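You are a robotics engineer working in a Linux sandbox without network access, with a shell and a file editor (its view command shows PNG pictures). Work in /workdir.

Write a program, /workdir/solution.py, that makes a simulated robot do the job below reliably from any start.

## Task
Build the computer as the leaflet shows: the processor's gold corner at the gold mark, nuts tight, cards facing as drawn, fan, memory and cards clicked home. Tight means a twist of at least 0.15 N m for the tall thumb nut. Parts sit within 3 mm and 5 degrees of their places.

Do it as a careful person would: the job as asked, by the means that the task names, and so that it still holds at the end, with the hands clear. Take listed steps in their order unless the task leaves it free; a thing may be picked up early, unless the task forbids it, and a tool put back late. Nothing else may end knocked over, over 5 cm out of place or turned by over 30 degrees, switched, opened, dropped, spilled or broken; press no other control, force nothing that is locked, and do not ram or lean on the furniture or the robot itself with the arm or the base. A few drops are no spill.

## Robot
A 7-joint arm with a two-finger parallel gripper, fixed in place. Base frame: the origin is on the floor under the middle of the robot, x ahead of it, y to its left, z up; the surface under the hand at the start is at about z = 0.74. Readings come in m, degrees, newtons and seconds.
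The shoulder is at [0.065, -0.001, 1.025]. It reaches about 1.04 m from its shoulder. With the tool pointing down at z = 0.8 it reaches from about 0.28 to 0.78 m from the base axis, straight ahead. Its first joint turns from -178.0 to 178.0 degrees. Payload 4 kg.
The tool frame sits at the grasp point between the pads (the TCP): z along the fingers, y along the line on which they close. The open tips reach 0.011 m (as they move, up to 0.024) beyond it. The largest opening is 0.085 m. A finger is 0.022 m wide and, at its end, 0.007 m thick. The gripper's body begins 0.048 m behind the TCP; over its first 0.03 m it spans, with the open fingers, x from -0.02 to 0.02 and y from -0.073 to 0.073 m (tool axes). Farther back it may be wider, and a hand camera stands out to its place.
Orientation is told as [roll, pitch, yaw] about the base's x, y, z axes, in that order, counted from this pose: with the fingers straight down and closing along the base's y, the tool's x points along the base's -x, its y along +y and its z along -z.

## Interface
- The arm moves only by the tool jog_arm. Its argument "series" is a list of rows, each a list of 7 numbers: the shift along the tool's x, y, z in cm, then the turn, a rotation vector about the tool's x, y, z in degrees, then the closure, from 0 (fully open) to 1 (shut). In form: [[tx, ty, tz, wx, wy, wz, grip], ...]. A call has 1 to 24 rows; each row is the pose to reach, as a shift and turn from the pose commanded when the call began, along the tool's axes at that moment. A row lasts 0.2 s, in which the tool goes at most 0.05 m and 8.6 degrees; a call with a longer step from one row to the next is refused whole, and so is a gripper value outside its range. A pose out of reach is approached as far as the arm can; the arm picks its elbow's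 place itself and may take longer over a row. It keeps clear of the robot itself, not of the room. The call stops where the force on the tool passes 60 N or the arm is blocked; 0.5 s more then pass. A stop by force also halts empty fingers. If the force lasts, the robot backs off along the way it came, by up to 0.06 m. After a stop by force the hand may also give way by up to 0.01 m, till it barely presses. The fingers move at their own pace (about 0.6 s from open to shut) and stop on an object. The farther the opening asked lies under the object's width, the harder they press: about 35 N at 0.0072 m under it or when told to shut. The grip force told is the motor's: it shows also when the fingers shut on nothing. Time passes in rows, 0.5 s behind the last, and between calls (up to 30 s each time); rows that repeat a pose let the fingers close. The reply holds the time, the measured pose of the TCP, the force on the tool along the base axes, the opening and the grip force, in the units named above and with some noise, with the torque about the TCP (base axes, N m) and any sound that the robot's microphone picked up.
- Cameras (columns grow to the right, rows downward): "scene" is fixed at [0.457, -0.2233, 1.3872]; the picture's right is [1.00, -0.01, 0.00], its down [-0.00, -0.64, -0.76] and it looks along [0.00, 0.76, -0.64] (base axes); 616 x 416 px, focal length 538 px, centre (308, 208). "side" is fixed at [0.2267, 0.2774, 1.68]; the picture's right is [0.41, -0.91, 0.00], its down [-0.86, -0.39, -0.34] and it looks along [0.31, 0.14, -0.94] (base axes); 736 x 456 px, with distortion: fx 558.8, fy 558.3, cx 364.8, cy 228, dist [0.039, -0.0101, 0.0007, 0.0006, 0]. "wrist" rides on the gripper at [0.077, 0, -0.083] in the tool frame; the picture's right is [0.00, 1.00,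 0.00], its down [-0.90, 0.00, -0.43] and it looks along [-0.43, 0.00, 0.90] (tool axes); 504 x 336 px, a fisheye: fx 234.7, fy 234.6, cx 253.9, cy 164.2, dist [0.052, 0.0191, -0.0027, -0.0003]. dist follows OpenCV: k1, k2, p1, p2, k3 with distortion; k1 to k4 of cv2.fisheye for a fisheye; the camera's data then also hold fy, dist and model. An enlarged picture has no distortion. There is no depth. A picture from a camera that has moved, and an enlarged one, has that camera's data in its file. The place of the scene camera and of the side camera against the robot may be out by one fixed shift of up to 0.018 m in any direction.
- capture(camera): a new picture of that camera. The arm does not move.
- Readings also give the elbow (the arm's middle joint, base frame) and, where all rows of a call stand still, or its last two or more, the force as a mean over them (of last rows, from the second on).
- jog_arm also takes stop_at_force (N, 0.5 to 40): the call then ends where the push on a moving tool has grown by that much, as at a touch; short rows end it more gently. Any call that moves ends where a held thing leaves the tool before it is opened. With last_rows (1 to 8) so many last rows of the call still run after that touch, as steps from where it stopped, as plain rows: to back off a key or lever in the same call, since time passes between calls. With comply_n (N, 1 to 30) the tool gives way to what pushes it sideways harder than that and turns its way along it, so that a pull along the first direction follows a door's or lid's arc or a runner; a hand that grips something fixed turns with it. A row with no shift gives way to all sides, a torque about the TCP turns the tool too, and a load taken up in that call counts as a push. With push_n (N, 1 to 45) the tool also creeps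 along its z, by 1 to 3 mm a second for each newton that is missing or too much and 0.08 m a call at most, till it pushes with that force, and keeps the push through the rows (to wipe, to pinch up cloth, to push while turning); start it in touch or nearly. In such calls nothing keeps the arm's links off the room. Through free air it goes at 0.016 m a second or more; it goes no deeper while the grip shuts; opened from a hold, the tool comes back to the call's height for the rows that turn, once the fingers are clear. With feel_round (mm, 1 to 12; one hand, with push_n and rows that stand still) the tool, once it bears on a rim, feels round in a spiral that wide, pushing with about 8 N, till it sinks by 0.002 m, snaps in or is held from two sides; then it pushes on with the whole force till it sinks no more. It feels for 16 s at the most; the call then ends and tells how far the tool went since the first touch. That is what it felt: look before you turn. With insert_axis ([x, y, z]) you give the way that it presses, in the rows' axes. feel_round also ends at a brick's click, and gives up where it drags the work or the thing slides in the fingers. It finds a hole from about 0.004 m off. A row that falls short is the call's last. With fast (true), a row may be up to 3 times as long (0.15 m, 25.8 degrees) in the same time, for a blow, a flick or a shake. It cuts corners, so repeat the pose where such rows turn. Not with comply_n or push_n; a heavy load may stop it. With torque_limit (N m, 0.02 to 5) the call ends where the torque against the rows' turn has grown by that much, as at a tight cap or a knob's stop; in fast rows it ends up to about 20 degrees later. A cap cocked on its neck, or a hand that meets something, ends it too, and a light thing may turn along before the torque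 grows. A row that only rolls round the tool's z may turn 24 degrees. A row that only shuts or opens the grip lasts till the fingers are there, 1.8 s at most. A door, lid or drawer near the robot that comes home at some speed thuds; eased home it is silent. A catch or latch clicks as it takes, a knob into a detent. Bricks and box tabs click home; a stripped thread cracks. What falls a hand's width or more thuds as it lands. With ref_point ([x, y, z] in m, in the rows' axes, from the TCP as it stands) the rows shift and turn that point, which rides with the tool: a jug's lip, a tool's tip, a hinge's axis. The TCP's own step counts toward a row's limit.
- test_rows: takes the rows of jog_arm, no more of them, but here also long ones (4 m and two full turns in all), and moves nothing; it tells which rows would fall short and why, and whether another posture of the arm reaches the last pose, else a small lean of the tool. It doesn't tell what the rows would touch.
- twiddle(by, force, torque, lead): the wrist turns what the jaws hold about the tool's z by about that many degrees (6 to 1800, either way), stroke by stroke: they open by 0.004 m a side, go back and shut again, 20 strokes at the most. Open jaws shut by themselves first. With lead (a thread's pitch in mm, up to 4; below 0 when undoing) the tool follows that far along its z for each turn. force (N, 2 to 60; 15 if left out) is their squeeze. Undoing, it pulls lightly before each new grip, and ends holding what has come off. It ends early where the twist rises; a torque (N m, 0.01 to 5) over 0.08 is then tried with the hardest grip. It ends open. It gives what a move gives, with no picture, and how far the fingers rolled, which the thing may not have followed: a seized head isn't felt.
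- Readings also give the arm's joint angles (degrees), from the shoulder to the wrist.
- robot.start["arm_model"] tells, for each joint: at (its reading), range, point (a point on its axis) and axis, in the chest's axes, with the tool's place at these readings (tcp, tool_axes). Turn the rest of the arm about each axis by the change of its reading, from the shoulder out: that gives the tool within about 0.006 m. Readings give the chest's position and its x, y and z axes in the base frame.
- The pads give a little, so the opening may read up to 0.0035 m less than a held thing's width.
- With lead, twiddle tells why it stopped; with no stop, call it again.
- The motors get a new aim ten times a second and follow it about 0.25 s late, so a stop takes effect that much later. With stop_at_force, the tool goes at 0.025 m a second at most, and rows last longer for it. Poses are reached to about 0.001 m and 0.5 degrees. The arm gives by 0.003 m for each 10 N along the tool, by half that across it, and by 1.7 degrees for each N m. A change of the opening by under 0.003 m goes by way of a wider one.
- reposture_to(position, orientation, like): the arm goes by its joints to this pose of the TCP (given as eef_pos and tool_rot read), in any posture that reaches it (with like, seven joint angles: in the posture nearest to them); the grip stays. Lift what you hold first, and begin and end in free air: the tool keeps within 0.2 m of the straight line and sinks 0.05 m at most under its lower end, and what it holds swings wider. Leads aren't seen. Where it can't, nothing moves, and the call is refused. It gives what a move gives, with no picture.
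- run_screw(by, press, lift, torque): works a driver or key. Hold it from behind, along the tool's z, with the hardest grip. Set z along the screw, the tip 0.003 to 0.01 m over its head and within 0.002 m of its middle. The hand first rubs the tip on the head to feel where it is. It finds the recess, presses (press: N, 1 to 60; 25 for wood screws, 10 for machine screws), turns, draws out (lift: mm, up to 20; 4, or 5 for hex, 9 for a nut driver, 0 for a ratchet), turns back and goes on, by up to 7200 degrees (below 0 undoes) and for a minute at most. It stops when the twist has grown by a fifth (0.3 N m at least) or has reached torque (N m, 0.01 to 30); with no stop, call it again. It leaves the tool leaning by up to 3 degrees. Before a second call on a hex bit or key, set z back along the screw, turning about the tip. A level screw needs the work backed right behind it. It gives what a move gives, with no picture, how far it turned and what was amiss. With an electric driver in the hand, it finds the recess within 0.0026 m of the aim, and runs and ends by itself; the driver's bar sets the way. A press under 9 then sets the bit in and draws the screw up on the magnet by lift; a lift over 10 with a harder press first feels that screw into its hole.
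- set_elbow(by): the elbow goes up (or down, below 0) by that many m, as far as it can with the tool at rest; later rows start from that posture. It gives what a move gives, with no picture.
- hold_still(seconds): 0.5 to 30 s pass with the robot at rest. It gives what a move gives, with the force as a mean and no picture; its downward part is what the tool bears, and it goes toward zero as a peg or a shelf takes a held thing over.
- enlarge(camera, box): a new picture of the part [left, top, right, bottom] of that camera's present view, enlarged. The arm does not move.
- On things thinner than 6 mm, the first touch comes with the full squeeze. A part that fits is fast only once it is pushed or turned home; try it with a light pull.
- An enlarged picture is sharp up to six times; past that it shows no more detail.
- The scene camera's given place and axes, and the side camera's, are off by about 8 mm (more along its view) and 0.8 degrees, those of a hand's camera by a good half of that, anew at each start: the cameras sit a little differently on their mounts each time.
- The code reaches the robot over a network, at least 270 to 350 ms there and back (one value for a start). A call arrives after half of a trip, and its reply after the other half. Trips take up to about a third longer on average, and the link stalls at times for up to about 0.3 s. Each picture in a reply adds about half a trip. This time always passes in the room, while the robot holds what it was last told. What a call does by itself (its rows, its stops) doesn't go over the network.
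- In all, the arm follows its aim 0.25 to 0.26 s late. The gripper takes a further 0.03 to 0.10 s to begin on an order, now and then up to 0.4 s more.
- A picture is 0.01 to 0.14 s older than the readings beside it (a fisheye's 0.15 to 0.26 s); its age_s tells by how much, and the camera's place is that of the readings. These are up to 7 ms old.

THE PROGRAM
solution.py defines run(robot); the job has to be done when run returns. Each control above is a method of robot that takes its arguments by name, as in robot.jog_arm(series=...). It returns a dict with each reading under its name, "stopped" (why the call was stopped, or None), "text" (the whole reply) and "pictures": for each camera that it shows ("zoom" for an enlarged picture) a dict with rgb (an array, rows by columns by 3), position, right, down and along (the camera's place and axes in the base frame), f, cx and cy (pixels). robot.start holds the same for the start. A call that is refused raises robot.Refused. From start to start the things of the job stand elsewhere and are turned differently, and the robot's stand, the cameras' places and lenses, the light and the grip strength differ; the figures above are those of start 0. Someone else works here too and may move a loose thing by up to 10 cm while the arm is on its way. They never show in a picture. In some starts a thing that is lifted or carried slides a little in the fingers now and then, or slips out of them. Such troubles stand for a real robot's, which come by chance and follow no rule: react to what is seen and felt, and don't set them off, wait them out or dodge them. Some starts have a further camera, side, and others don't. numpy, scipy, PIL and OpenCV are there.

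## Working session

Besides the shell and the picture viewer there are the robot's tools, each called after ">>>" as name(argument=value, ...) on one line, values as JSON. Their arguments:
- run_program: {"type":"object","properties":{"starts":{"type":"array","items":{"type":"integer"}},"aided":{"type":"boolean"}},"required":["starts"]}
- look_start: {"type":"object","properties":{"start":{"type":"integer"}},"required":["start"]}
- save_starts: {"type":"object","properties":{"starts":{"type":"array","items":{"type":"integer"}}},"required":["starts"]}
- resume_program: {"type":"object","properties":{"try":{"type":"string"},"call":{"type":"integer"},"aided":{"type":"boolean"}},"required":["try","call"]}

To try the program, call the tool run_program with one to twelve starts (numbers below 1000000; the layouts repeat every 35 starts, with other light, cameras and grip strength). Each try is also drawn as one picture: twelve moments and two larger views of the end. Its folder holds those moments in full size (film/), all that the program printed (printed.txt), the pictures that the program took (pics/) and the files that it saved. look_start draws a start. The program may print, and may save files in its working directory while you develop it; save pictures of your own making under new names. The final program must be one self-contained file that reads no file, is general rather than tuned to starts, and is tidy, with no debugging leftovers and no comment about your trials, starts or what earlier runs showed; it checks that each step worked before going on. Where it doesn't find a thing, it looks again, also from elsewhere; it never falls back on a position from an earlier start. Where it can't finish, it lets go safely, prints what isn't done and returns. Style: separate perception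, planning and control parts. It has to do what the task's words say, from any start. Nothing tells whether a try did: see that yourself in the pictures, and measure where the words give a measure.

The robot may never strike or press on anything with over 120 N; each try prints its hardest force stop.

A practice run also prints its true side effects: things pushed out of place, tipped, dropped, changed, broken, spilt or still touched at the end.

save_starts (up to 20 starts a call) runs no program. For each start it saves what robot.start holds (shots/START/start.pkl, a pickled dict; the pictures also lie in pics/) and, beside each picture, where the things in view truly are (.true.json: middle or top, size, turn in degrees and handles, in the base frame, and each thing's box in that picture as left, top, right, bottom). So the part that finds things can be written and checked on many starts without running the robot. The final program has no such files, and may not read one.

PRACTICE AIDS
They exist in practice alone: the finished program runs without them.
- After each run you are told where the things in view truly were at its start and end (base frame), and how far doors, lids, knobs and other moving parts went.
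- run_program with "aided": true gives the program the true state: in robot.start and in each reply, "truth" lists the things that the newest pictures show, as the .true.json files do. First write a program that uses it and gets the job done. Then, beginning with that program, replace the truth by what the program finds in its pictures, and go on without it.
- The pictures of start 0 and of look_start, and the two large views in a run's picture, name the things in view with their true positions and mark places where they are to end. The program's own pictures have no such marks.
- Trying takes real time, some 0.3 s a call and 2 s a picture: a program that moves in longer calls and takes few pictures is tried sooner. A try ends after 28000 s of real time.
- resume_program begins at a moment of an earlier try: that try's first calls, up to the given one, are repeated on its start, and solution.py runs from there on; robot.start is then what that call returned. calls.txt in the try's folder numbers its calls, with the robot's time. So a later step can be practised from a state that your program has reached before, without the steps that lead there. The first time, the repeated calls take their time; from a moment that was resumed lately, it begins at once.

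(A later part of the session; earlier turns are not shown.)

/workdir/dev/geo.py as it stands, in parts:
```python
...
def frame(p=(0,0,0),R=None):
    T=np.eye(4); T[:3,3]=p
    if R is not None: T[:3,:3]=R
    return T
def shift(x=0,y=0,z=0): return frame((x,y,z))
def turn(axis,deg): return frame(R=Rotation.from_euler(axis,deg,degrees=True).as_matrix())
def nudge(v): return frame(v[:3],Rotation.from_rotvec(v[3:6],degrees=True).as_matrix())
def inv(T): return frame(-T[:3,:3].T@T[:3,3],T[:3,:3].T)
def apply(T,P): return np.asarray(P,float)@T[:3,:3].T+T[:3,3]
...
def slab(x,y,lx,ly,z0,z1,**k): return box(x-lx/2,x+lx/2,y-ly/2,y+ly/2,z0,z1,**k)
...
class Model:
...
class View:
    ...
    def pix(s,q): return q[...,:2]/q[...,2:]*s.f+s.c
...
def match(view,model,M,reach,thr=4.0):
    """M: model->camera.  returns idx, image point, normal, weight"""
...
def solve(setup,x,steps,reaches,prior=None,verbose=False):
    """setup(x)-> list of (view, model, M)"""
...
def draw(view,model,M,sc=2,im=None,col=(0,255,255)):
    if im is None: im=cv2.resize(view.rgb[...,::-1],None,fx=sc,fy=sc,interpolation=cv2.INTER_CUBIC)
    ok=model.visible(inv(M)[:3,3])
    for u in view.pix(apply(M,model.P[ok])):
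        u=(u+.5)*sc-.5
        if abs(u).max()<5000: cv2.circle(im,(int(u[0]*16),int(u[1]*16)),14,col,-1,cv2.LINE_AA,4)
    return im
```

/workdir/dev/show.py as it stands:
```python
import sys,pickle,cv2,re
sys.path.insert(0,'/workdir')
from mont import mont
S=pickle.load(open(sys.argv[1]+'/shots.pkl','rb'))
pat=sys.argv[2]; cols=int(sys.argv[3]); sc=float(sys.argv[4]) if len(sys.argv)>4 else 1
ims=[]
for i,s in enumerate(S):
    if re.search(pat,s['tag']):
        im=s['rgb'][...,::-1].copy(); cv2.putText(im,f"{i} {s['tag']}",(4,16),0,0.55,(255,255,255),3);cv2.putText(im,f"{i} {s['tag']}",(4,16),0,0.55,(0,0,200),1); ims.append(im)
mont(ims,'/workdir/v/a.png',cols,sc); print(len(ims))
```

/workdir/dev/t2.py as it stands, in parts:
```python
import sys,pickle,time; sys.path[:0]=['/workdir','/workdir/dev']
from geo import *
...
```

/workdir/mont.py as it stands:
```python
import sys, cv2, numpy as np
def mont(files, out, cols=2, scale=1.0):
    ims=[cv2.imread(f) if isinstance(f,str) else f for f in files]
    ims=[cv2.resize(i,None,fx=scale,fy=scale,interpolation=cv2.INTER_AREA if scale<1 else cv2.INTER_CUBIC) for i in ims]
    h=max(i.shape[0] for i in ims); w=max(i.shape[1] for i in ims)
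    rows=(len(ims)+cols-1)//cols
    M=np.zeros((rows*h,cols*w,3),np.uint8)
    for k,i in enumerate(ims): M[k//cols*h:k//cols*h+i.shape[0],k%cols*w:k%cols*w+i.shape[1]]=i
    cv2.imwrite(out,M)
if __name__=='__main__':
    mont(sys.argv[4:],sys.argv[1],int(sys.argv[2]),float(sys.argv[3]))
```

>>> run_program(starts=[0], aided=true)

```text
start 0: the program ran to its end; ended at 196 s after 140 calls; force stops 0; side effects: none; picture: runs/006_start0/film.png
truly, at the start (base frame, m): main board middle [0.517, 0.429, 0.769], turned -45.0 degrees; processor middle [0.358, 0.377, 0.764], turned -41.0 degrees; heat sink middle [0.378, 0.702, 0.765], turned -157.0 degrees; tall thumb nut middle [0.376, 0.566, 0.772], turned 18.0 degrees; tall thumb nut middle [0.362, 0.522, 0.772], turned -45.0 degrees; tall thumb nut middle [0.446, 0.644, 0.772], turned 76.0 degrees; tall thumb nut middle [0.43, 0.576, 0.772], turned 142.0 degrees; orange fan middle [0.419, 0.311, 0.758], turned -40.0 degrees; memory module middle [0.666, 0.371, 0.767], turned -45.0 degrees; memory module middle [0.692, 0.345, 0.767], turned -45.0 degrees; memory module middle [0.718, 0.319, 0.767], turned -45.0 degrees; memory module middle [0.744, 0.293, 0.767], turned -45.0 degrees; red graphics card middle [0.635, 0.269, 0.78], turned -45.0 degrees; blue flash drive middle [0.566, 0.167, 0.773], turned -45.0 degrees; yellow sound card middle [0.586, 0.234, 0.774], turned -45.0 degrees; purple radio card middle [0.504, 0.226, 0.77], turned -45.0 degrees
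truly, at the end (base frame, m): main board middle [0.517, 0.429, 0.769], turned -45.0 degrees; processor middle [0.358, 0.377, 0.764], turned -41.0 degrees; heat sink middle [0.378, 0.702, 0.765], turned -157.0 degrees; tall thumb nut middle [0.376, 0.566, 0.772], turned 18.0 degrees; tall thumb nut middle [0.362, 0.522, 0.772], turned -45.0 degrees; tall thumb nut middle [0.446, 0.644, 0.772], turned 76.0 degrees; tall thumb nut middle [0.43, 0.576, 0.772], turned 142.0 degrees; orange fan middle [0.419, 0.311, 0.758], turned -40.0 degrees; memory module middle [0.666, 0.371, 0.767], turned -45.0 degrees; memory module middle [0.692, 0.345, 0.767], turned -45.0 degrees; memory module middle [0.718, 0.319, 0.767], turned -45.0 degrees; memory module middle [0.744, 0.293, 0.767], turned -45.0 degrees; red graphics card middle [0.635, 0.269, 0.78], turned -45.0 degrees; blue flash drive middle [0.566, 0.167, 0.773], turned -45.0 degrees; yellow sound card middle [0.586, 0.234, 0.774], turned -45.0 degrees; purple radio card middle [0.504, 0.226, 0.77], turned -45.0 degrees
 t 7.4 [ -1.  -99.8 229.6] [-0.1, 0.2, -0.2] F [ 0.  -0.7 -0.3] T [ 0.01 -0.01  0.02] op 0.0853 0.1 ['out of reach, approached as far as the arm can: row 1']
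[42.6, 32.6, -0.5, 73.9, 0.3, 73.7, 136.8] [0.2323, 0.1517, 1.3789]
 t 39.8 [   0.6 -100.1  229.6] [-0.1, -0.1, -44.6] F [ 0.1 -0.1 -0.7] T [-0.02 -0.01 -0.03] op 0.0853 0.1 ['out of reach, approached as far as the arm can: row 1']
[45.5, 32.5, 5.0, 74.1, -2.7, 73.7, 94.8] [0.2197, 0.1599, 1.3797]
 t 70.8 [ -1.3 -99.  230. ] [-0.2, 0.0, -89.5] F [-0.1 -0.7  0. ] T [-0.01  0.01 -0.03] op 0.0853 0.0 ['out of reach, approached as far as the arm can: row 1']
[55.7, 33.3, 22.8, 74.5, -12.9, 74.8, 57.6] [0.1937, 0.1905, 1.376]
 t 100.5 [ 1.000e-01 -1.026e+02  2.297e+02] [0.1, 0.2, 134.8] F [ 0.3  0.1 -0.1] T [-0.01 -0.01  0.01] op 0.0853 0.0 ['out of reach, approached as far as the arm can: row 1']
[59.0, 33.6, 28.5, 75.3, -15.6, 75.0, -75.7] [0.1897, 0.2038, 1.3747]
 t 134.9 [  3.8 -99.4 229.2] [-0.1, -0.1, 90.3] F [ 0.6  0.4 -0.2] T [ 0.01  0.01 -0.02] op 0.0853 0.0 ['out of reach, approached as far as the arm can: row 1']
[50.5, 32.6, 14.4, 74.6, -8.1, 73.6, -125.8] [0.2097, 0.1715, 1.3768]
 t 168.4 [  1.8 -98.9 231.8] [-0.1, 0.1, 47.0] F [ 0.5  0.6 -0.3] T [-0.01  0.03 -0.02] op 0.0853 0.1 ['out of reach, approached as far as the arm can: row 1']
[55.0, 33.2, 21.8, 74.2, -12.0, 74.9, -166.3] [0.1955, 0.1869, 1.3749]
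```

```bash
cd /workdir; d=$(ls -d runs/* | tail -1); echo $d; python3 dev/show.py $d '(card|drive|module)(-45|-268|-225|45)' 5 0.75; cp v/a.png v/c.png;  python3 dev/show.py $d '(board|proc|sink|nut|fan)(-45|-268|0)' 5 0.75
```

```text
runs/006_start0
20
12
```

View /workdir/v/c.png

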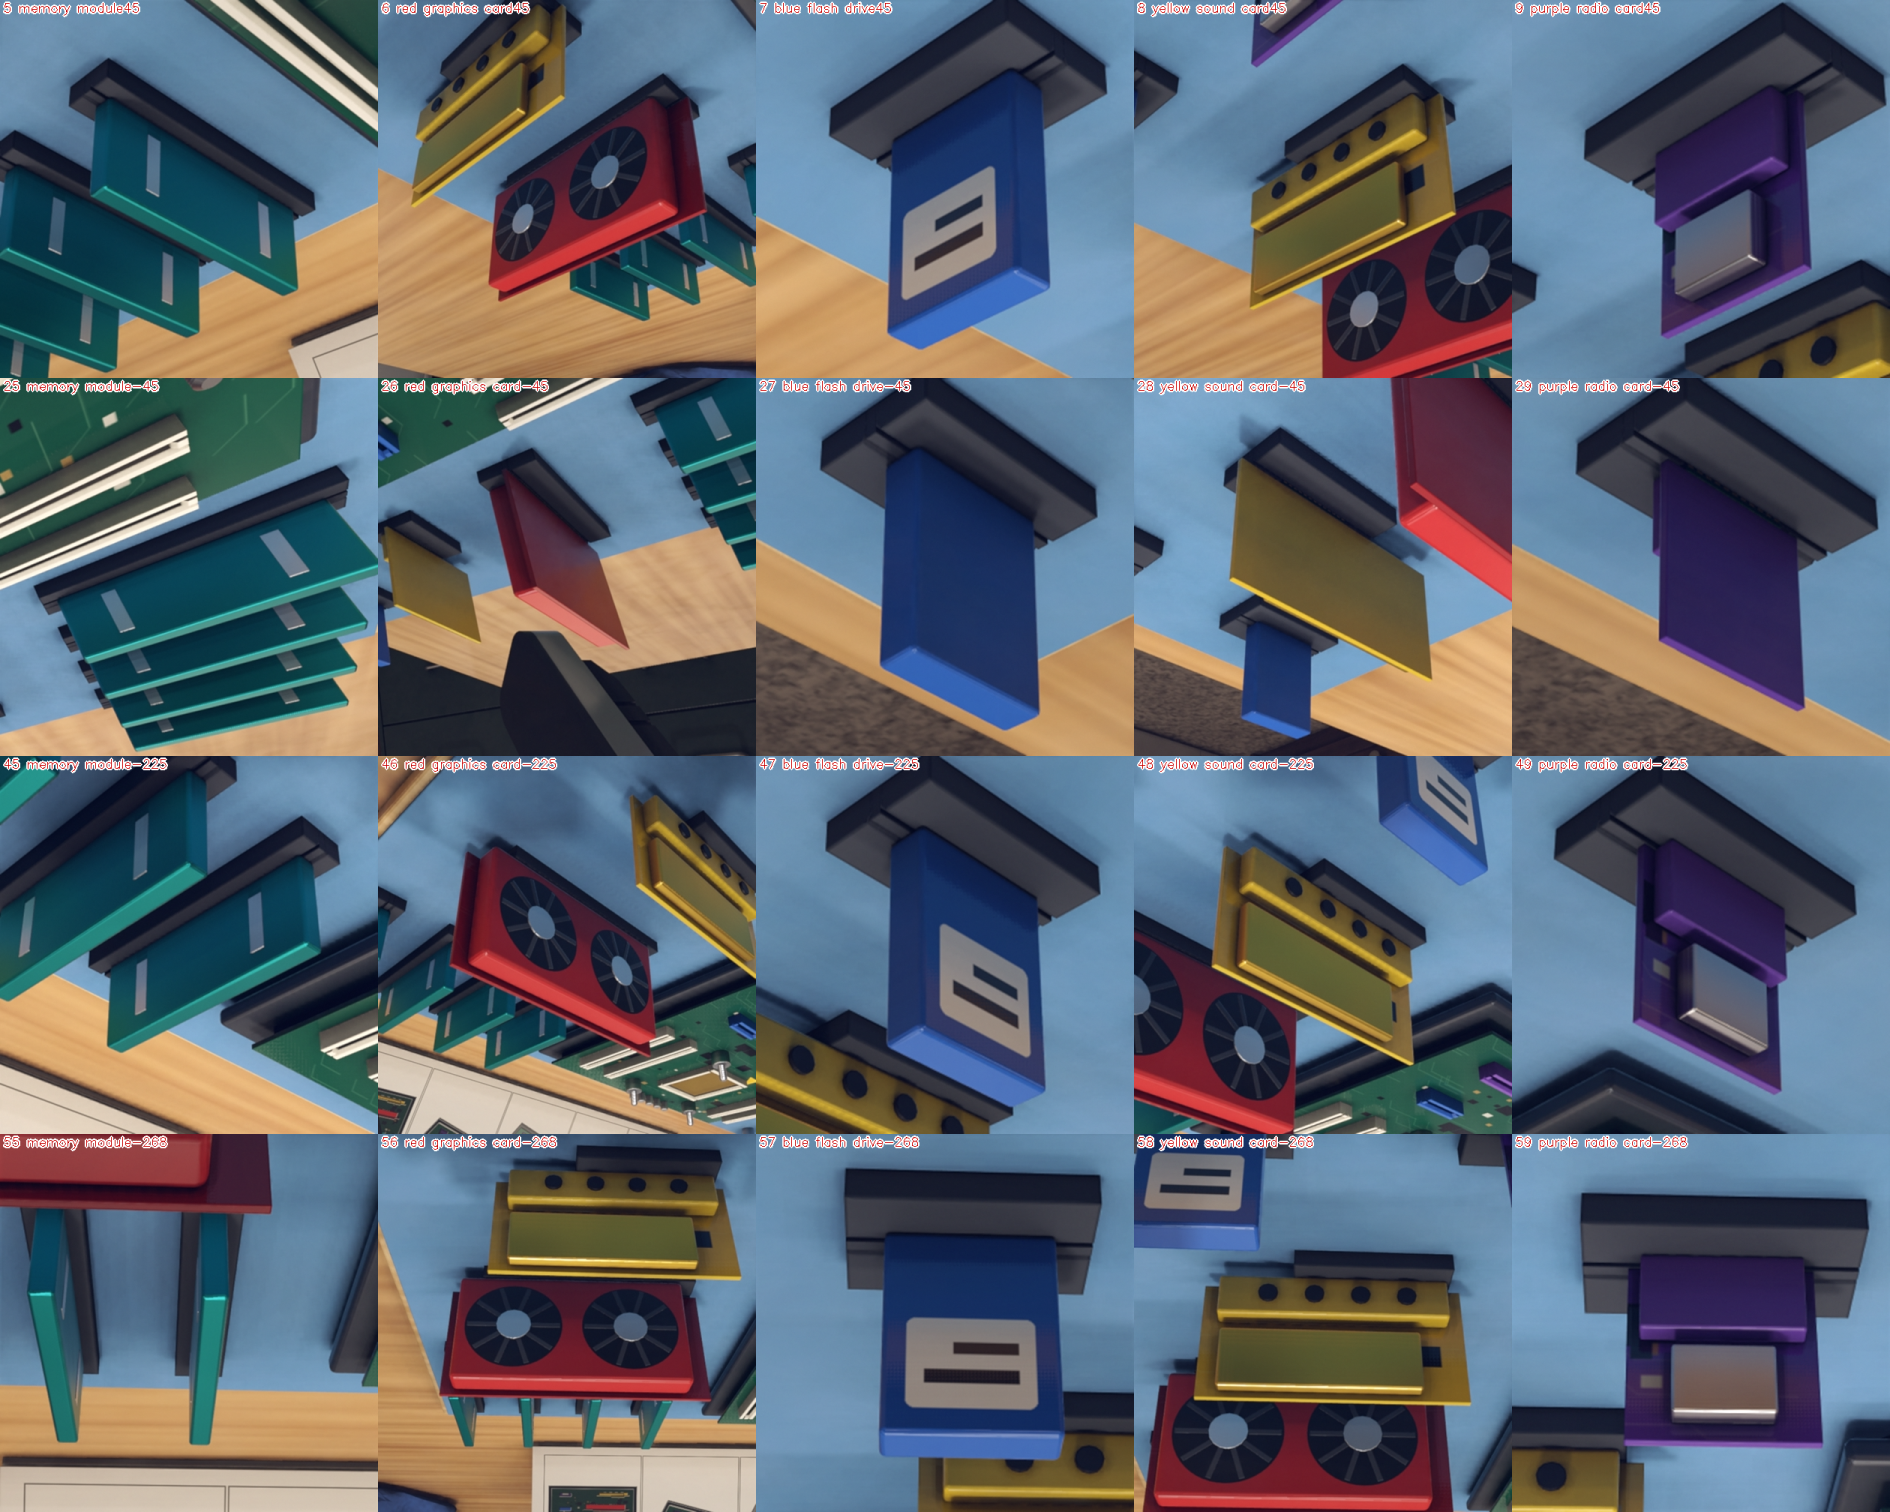

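View /workdir/v/a.png

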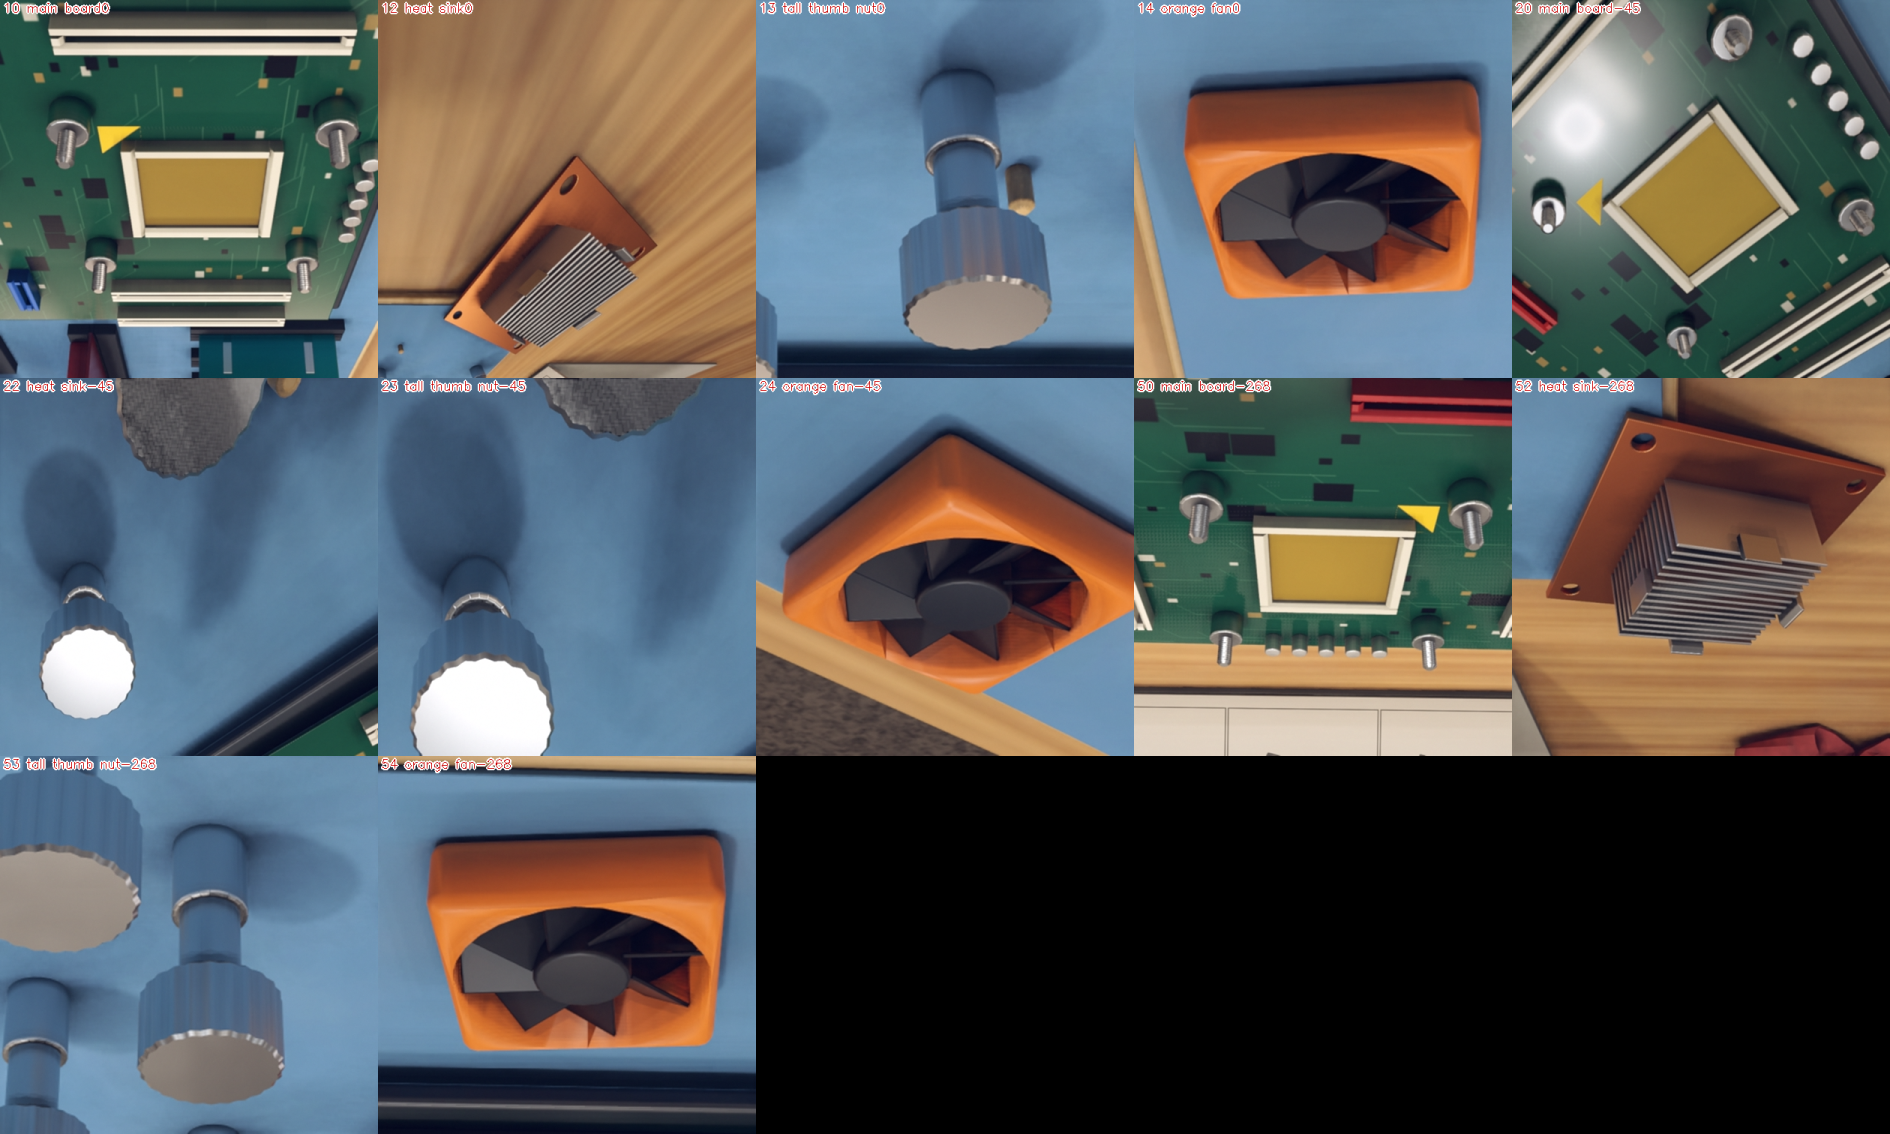

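```bash
cd /workdir; cat > dev/m0.py <<'E'
import sys,pickle,time; sys.path[:0]=['/workdir','/workdir/dev']
from geo import *
from mont import mont
np.set_printoptions(precision=2,suppress=True,linewidth=180)
cal=np.load('/workdir/dev/cal0.npy')
HE=nudge(cal[:6]); B=shift(517,429,751)@turn('z',-45)@nudge([*cal[6:8],0,0,0,cal[9]])
def load(run):
    V=[View(s) for s in pickle.load(open(f'/workdir/runs/{run}/shots.pkl','rb'))]
    for v in V: v.pose=v.told@HE
    return V
def rect(v,T,u0,u1,v0,v1,res,st=10,fine=2):
    X,Y=np.meshgrid(np.arange(u0,u1,res),np.arange(v1,v0,-res))
    uv=v.pix(apply(inv(v.pose)@T,np.stack([X,Y,0*X],-1)))
    o=cv2.remap(v.rgb[...,::-1],uv[...,0].astype('f4'),uv[...,1].astype('f4'),cv2.INTER_CUBIC)
    o=(255*(o/255.)**.65).astype('u1')
    for x in range(int(np.ceil(u0/st))*st,int(u1),st):
        u=int(round((x-u0)/res)); cv2.putText(o,str(x),(u-10,12),0,.4,(255,255,255))
        for y in range(int(np.ceil(v0/st))*st,int(v1),st):
            w=int(round((v1-y)/res)); cv2.circle(o,(u,w),1,(255,0,255),-1); cv2.putText(o,str(y),(0,w+3),0,.4,(255,255,255))
    return o
def face(y): return B@shift(0,y,0)@turn('x',90)
def top(z): return B@shift(0,0,z)
E
cat > dev/t3.py <<'E'
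from m0 import *
A=load('005_start0'); C=load('006_start0')
print(B)
ims=[rect(A[53],top(58),130,262,-50,-10,.14,5),rect(A[55],top(46),135,240,-105,-72,.112,5),rect(C[56],face(-35.6),130,262,-2,64,.14,5),rect(C[58],face(-91),135,240,-2,52,.112,5),
np.hstack([rect(A[56],top(38),110,160,-168,-135,.11,5),rect(A[54],top(44),195,245,-168,-135,.11,5)]),np.hstack([rect(C[59],face(-156),110,160,-2,46,.11,5),rect(C[57],face(-154),195,245,-2,46,.11,5)])]
mont(ims,'/workdir/v/a.png',2,1)
E
cd dev; python3 t3.py
```

```text
[[  0.7    0.71   0.   517.09]
 [ -0.71   0.7    0.   428.93]
 [  0.     0.     1.   751.  ]
 [  0.     0.     0.     1.  ]]
```

View /workdir/v/a.png

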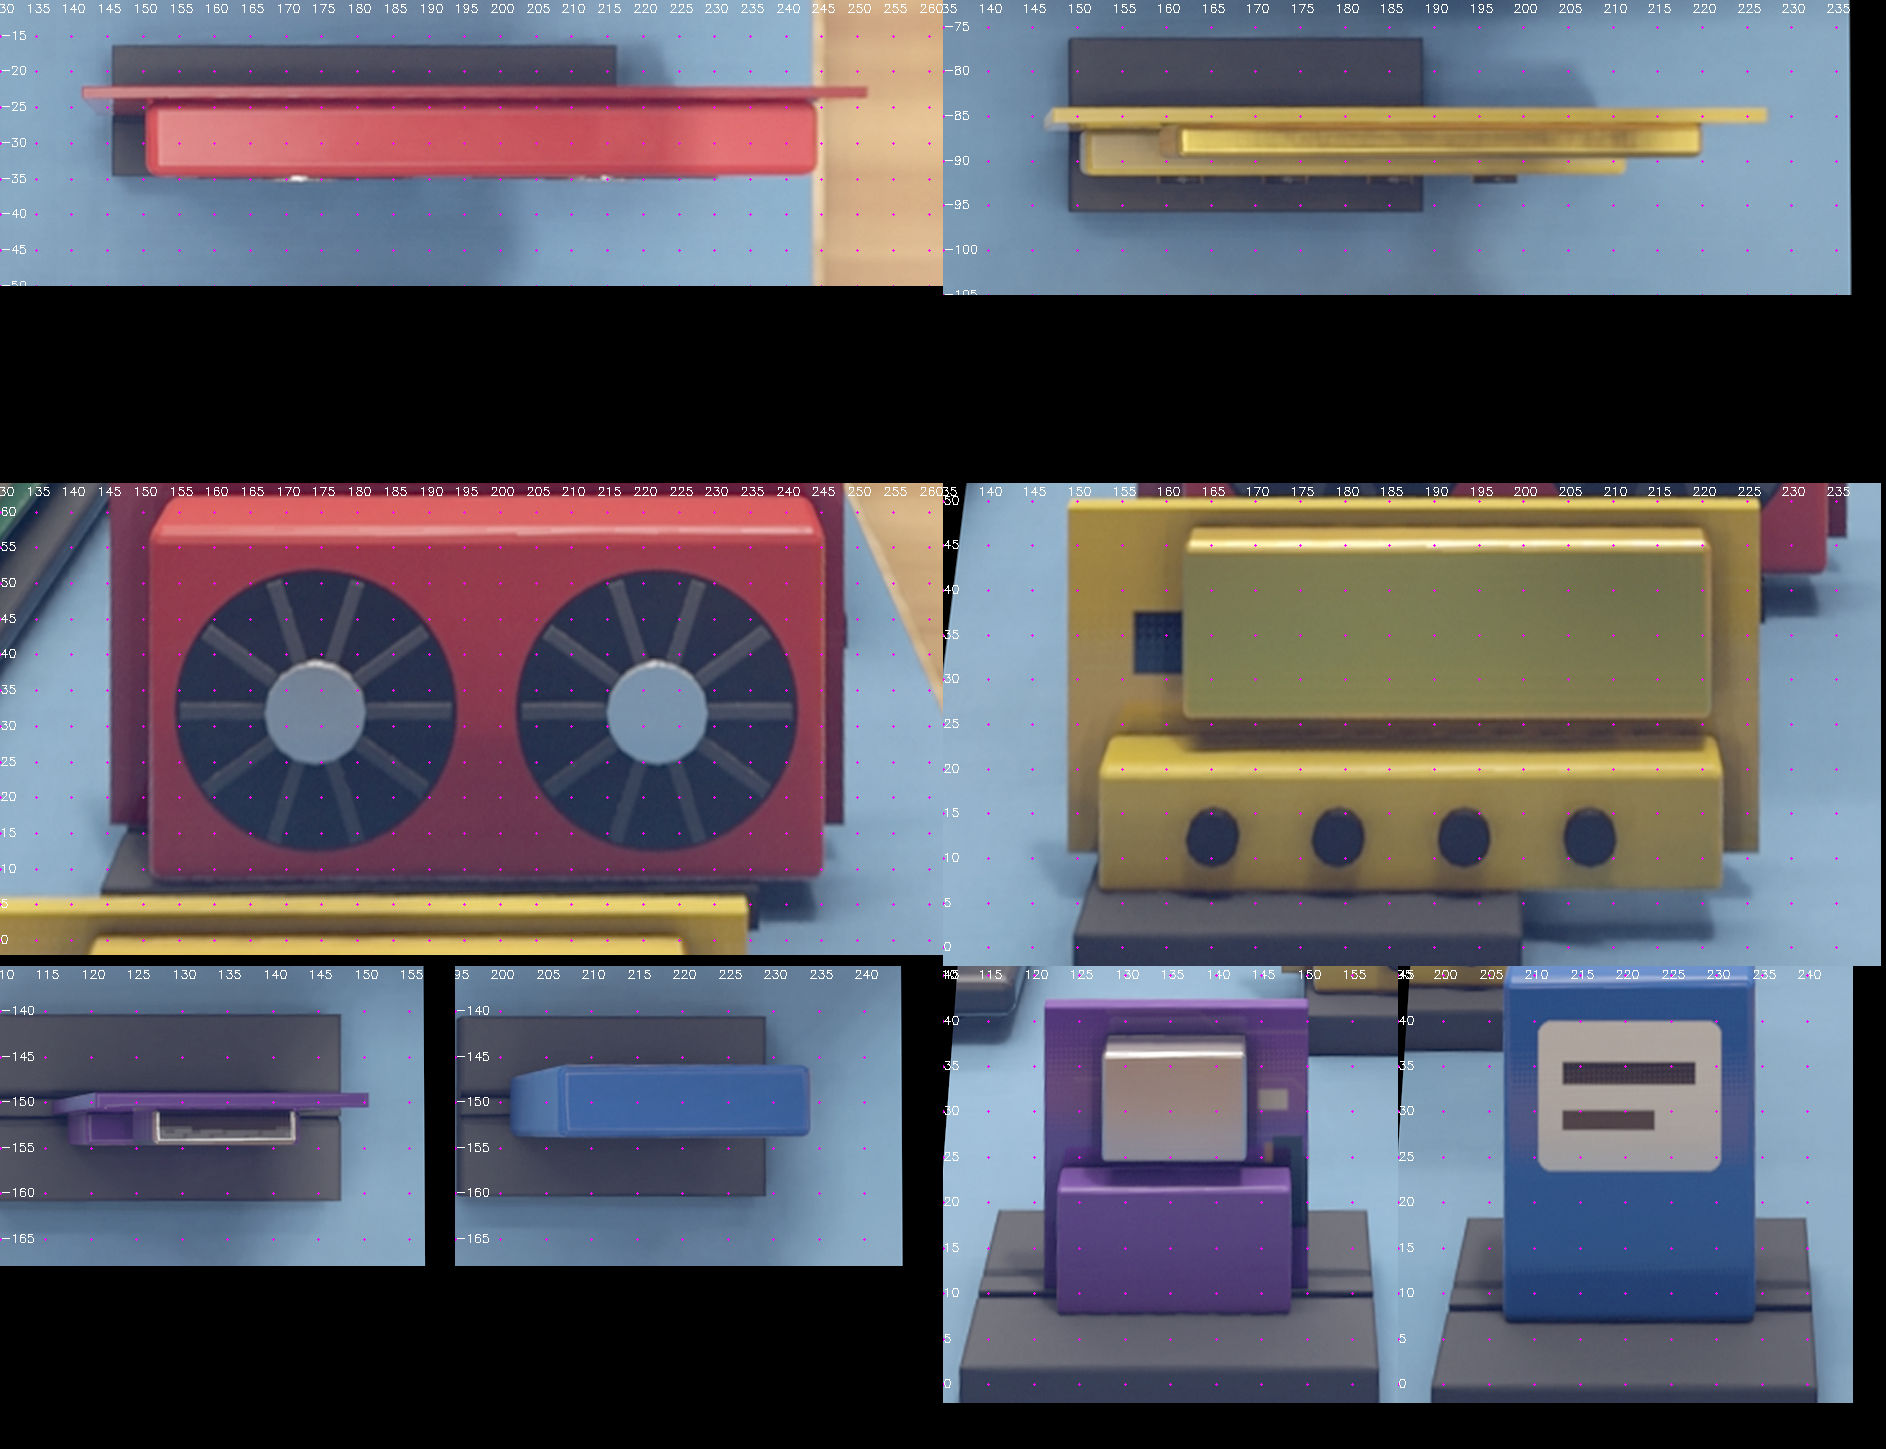

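```bash
cd /workdir; cat > dev/t4.py <<'E'
from m0 import *
import re
V=load('005_start0')+load('006_start0')
def fitdims(pat,make,D,T0,free,dof=(0,1,2,3,4,5),reaches=(8,6,4,3,2,2),show=4,skip=()):
    vs=[v for v in V if re.match(pat,v.tag) and v.tag not in skip]; m0=Model(make(D),1.0); keys=free.split(); n=len(dof)
    def pose(x):
        p=np.zeros(6); p[list(dof)]=x[:n]; return T0@nudge(p)
    def setup(x):
        m=Model(make({**D,**dict(zip(keys,x[n:]))}),counts=m0.counts); T=pose(x)
        return [(v,m,inv(v.pose)@T) for v in vs]
    x,e,_,H=solve(setup,np.r_[np.zeros(n),[D[k] for k in keys]],.01,reaches,prior=3)
    print(pat,gap(B,pose(x)),dict(zip(keys,x[n:].round(2).tolist())),np.median(abs(e)).round(2))
    S=setup(x); return [draw(*S[k],sc=.75) for k in np.linspace(0,len(S)-1,5).astype(int)]
ims=[]
if __name__=='__main__':
    def card(d):
        so=[box(-d['L']/2,d['L']/2,-d['t']/2,d['t']/2,-d['h'],0)]
        for k in 'ab':
            if k+'0' in d: so.append(box(d[k+'0'],d[k+'1'],d[k+'y'],-d['t']/2,d[k+'z0'],d[k+'z1']))
        return so
    ims+=fitdims('red graph',card,dict(L=110,t=1.6,h=51,a0=-45.2,a1=48.5,ay=-11.5,az0=-50,az1=-1),B@shift(196.5,-23,58),'L t h a0 a1 ay az0 az1')
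    ims+=fitdims('yellow so',card,dict(L=80,t=1.6,h=39,a0=-25.5,a1=32.7,ay=-4.5,az0=-21,az1=-2,b0=-34.8,b1=34.8,by=-6.8,bz0=-39,bz1=-25.5),B@shift(187.3,-85,46),'L t h a0 a1 ay az0 az1 b0 b1 by bz0 bz1')
    ims+=fitdims('purple',card,dict(L=30,t=1.6,h=31,a0=-8,a1=7.5,ay=-5,az0=-14,az1=-2,b0=-12.7,b1=12.7,by=-5,bz0=-31,bz1=-17),B@shift(135.5,-150,38),'L t h a0 a1 ay az0 az1 b0 b1 by bz0 bz1',reaches=(12,8,6,4,3,3))
    ims+=fitdims('blue fl',card,dict(L=28,t=8,h=37),B@shift(220,-150,44),'L t h',reaches=(12,8,6,4,3,3))
    ims+=fitdims('memory',card,dict(L=68,t=6,h=25),B@shift(146,65,32)@turn('z',90),'L t h')
    mont(ims,'/workdir/v/a.png',5,1)
E
cd dev; python3 t4.py
```

```text
red graph [196.13 -22.8   58.39   0.09   0.02   0.02] {'L': 109.7, 't': 1.51, 'h': 51.88, 'a0': -45.04, 'a1': 49.24, 'ay': -11.48, 'az0': -51.35, 'az1': -2.58} 0.39
yellow so [187.18 -84.85  46.31  -0.16   0.09   0.04] {'L': 79.86, 't': 1.59, 'h': 40.15, 'a0': -25.61, 'a1': 33.32, 'ay': -4.78, 'az0': -21.51, 'az1': -2.45, 'b0': -34.5, 'b1': 34.59, 'by': -6.77, 'bz0': -39.13, 'bz1': -26.67} 0.38
purple [ 135.25 -149.84   38.34   -0.16    0.03    0.04] {'L': 29.87, 't': 1.58, 'h': 32.28, 'a0': -7.91, 'a1': 8.0, 'ay': -4.72, 'az0': -14.76, 'az1': -3.3, 'b0': -12.82, 'b1': 13.01, 'by': -4.67, 'bz0': -32.05, 'bz1': -17.63} 0.57
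blue fl [ 220.29 -149.89   44.03    0.12    0.06    0.12] {'L': 27.5, 't': 7.82, 'h': 37.6} 0.7
memory [145.4   65.02  32.22   0.09  -0.06  90.1 ] {'L': 67.57, 't': 5.08, 'h': 25.24} 0.45
```

View /workdir/v/a.png

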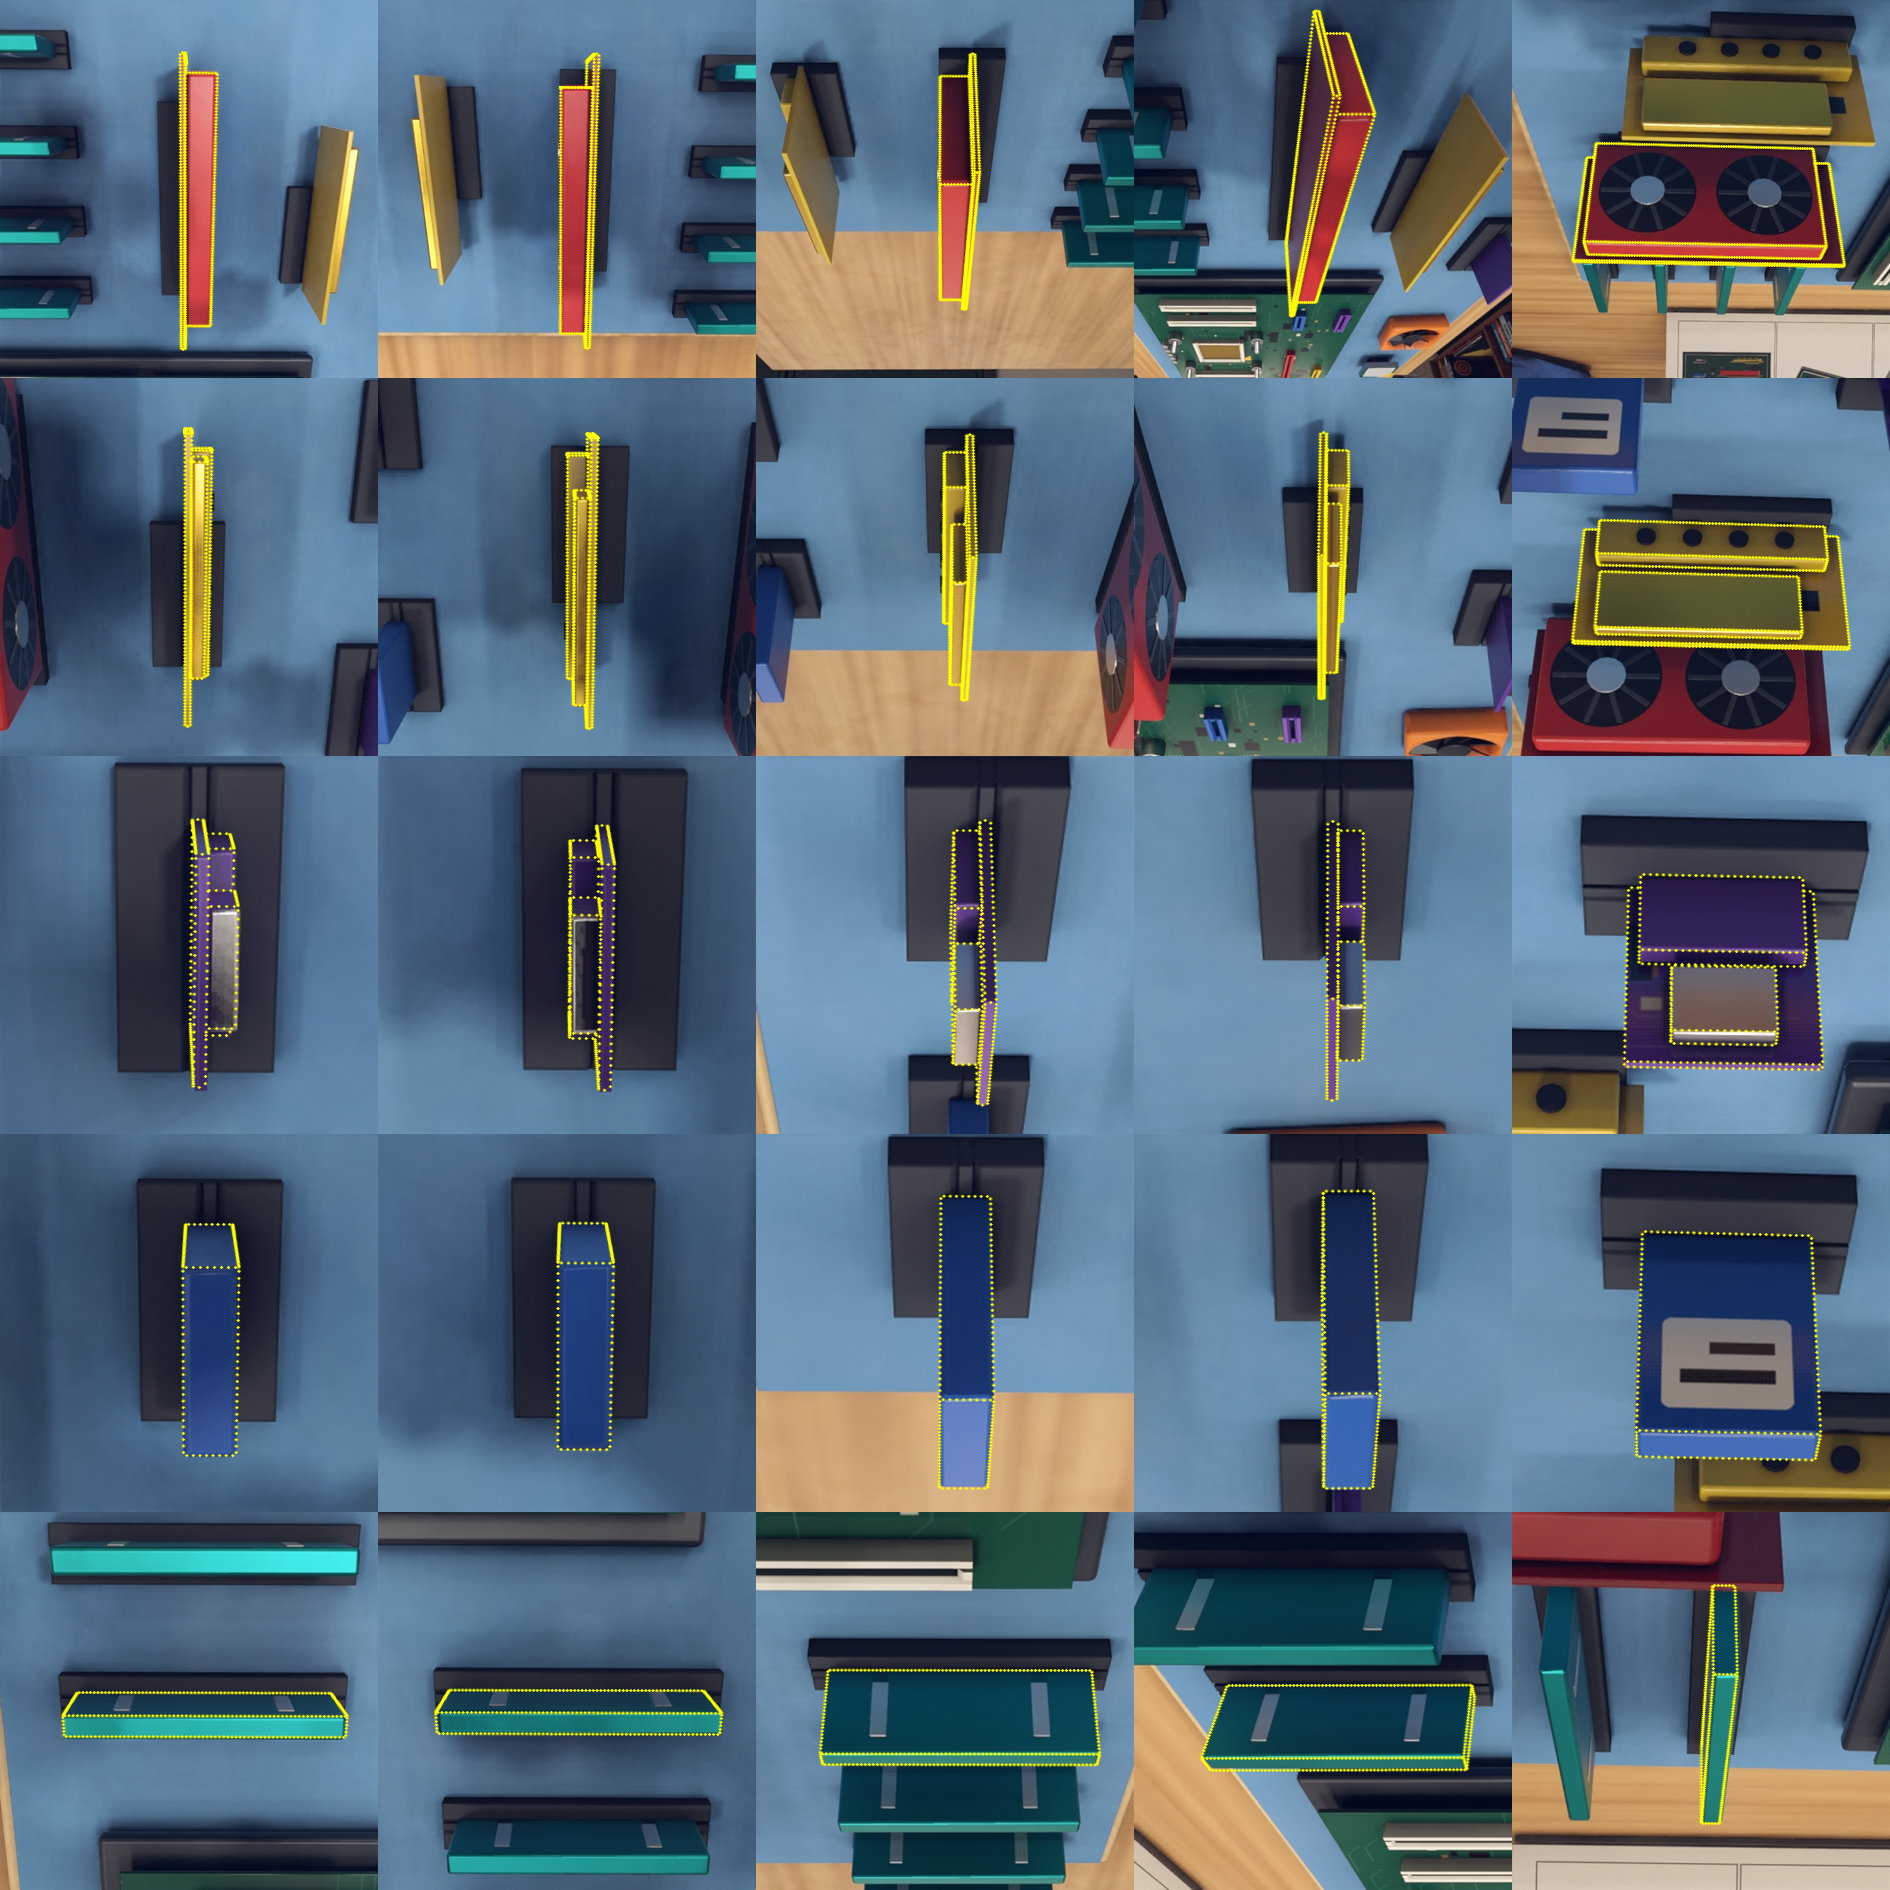

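```bash
cd /workdir; cat > dev/t5.py <<'E'
from t4 import *
def proc(d): return [slab(0,0,d['L'],d['L'],-d['h'],0)]
ims+=fitdims('proc',proc,dict(L=38,h=6),B@shift(-75,-150,16)@turn('z',4),'L h',reaches=(12,8,6,4,3,3))
def fan(d): return [slab(0,0,d['L'],d['L'],-d['h'],0,use='tb'),cyl(0,0,d['r'],-1,d['zr'],use='t',hides=False),cyl(0,0,d['hub'],-5,d['zh'],use='t',hides=False)]
ims+=fitdims('orange',fan,dict(L=50,h=15,r=22.5,zr=0,hub=8.5,zh=0),B@shift(15,-153,15)@turn('z',5),'L h r zr hub zh',reaches=(12,8,6,4,3,3))
def nut(d): return [cyl(0,0,d['R'],-d['h'],0,use='tbs'),cyl(0,0,d['r1'],-d['h1'],-d['h'],use='s'),cyl(0,0,d['r2'],-d['h2'],-d['h1'])]
ims+=fitdims('tall',nut,dict(R=11,h=14,r1=5,h1=28,r2=6.5,h2=43),shift(376,566,794),'R h r1 h1 r2 h2',dof=(0,1,2),reaches=(14,12,8,6,4,3,3),skip=('tall thumb nut-45',))
def studs(d): return [o for sx in(-1,1) for sy in(-1,1) for o in (cyl(sx*d['a'],sy*d['a'],d['R'],d['z0'],d['z1'],use='t'),cyl(sx*d['a'],sy*d['a'],d['r'],d['z1'],d['z2'],use='ts'))]
ims+=fitdims('sock|main',studs,dict(a=36,R=6,z0=17,z1=25.5,r=2.5,z2=37),B@shift(0,32,0),'a R z1 r z2',dof=(0,1),reaches=(6,4,3,3))
def sink(d):
    so=[slab(0,0,d['L'],d['L'],-d['t'],0)]+[cyl(sx*d['a'],sy*d['a'],d['r'],-.1,0,use='t',hides=False,n=12) for sx in(-1,1) for sy in(-1,1)]
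    return so+[slab(0,0,d['fx'],d['fy'],0,d['fz'],use='t')]
from scipy.optimize import least_squares
A=V
# hole positions picked in the three steep views
pts={19:[(613-454,52),(874-454,148),(790-454,331),(565-454,263)],34:[(637-454,517-454),(874-454,627-454),(775-454,851-454),(574-454,759-454)],49:[(607-454,993-908),(823-454,1098-908),(716-454,1315-908),(515-454,1230-908)]}
Q=np.array([[-36,36,0],[36,36,0],[36,-36,0],[-36,-36,0.]])
v=V[34]; ok,rv,tv=cv2.solvePnP(Q,np.array(pts[34])/.9,np.array([[v.f,0,v.c[0]],[0,v.f,v.c[1]],[0,0,1]]),None,flags=cv2.SOLVEPNP_IPPE)
T=v.pose@frame(tv.ravel(),cv2.Rodrigues(rv)[0]); print(gap(np.eye(4),T))
ims+=fitdims('heat',sink,dict(L=86,t=3,a=36,r=3.5,fx=50,fy=48,fz=22),T,'L t a r fx fy fz',reaches=(14,10,8,6,4,3,3),skip=('heat sink-45','heat sink0_'))
mont(ims,'/workdir/v/a.png',5,1)
E
cd dev; python3 t5.py
```

```text
proc [ -74.91 -150.11   16.26    0.03    0.04    4.04] {'L': 37.27, 'h': 5.85} 0.64
orange [  15.25 -153.01   14.25    0.08    0.06    5.02] {'L': 49.17, 'h': 13.8, 'r': 23.32, 'zr': 1.02, 'hub': 8.5, 'zh': 0.0} 0.82
tall [-196.95   -4.15   42.71    0.      0.     45.34] {'R': 11.11, 'h': 11.81, 'r1': 4.93, 'h1': 28.08, 'r2': 6.11, 'h2': 42.6} 0.73
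sock|main [ 0.05 32.08  0.    0.    0.    0.  ] {'a': 35.95, 'R': 5.37, 'z1': 26.48, 'r': 2.45, 'z2': 36.24} 0.62
[379.24 700.83 753.09  -3.09 -10.66 -67.35]
heat [-290.29   92.75    1.64    1.86   -9.23  -22.29] {'L': 85.52, 't': 0.03, 'a': 35.97, 'r': 3.39, 'fx': 49.92, 'fy': 47.68, 'fz': 24.02} 0.41
```

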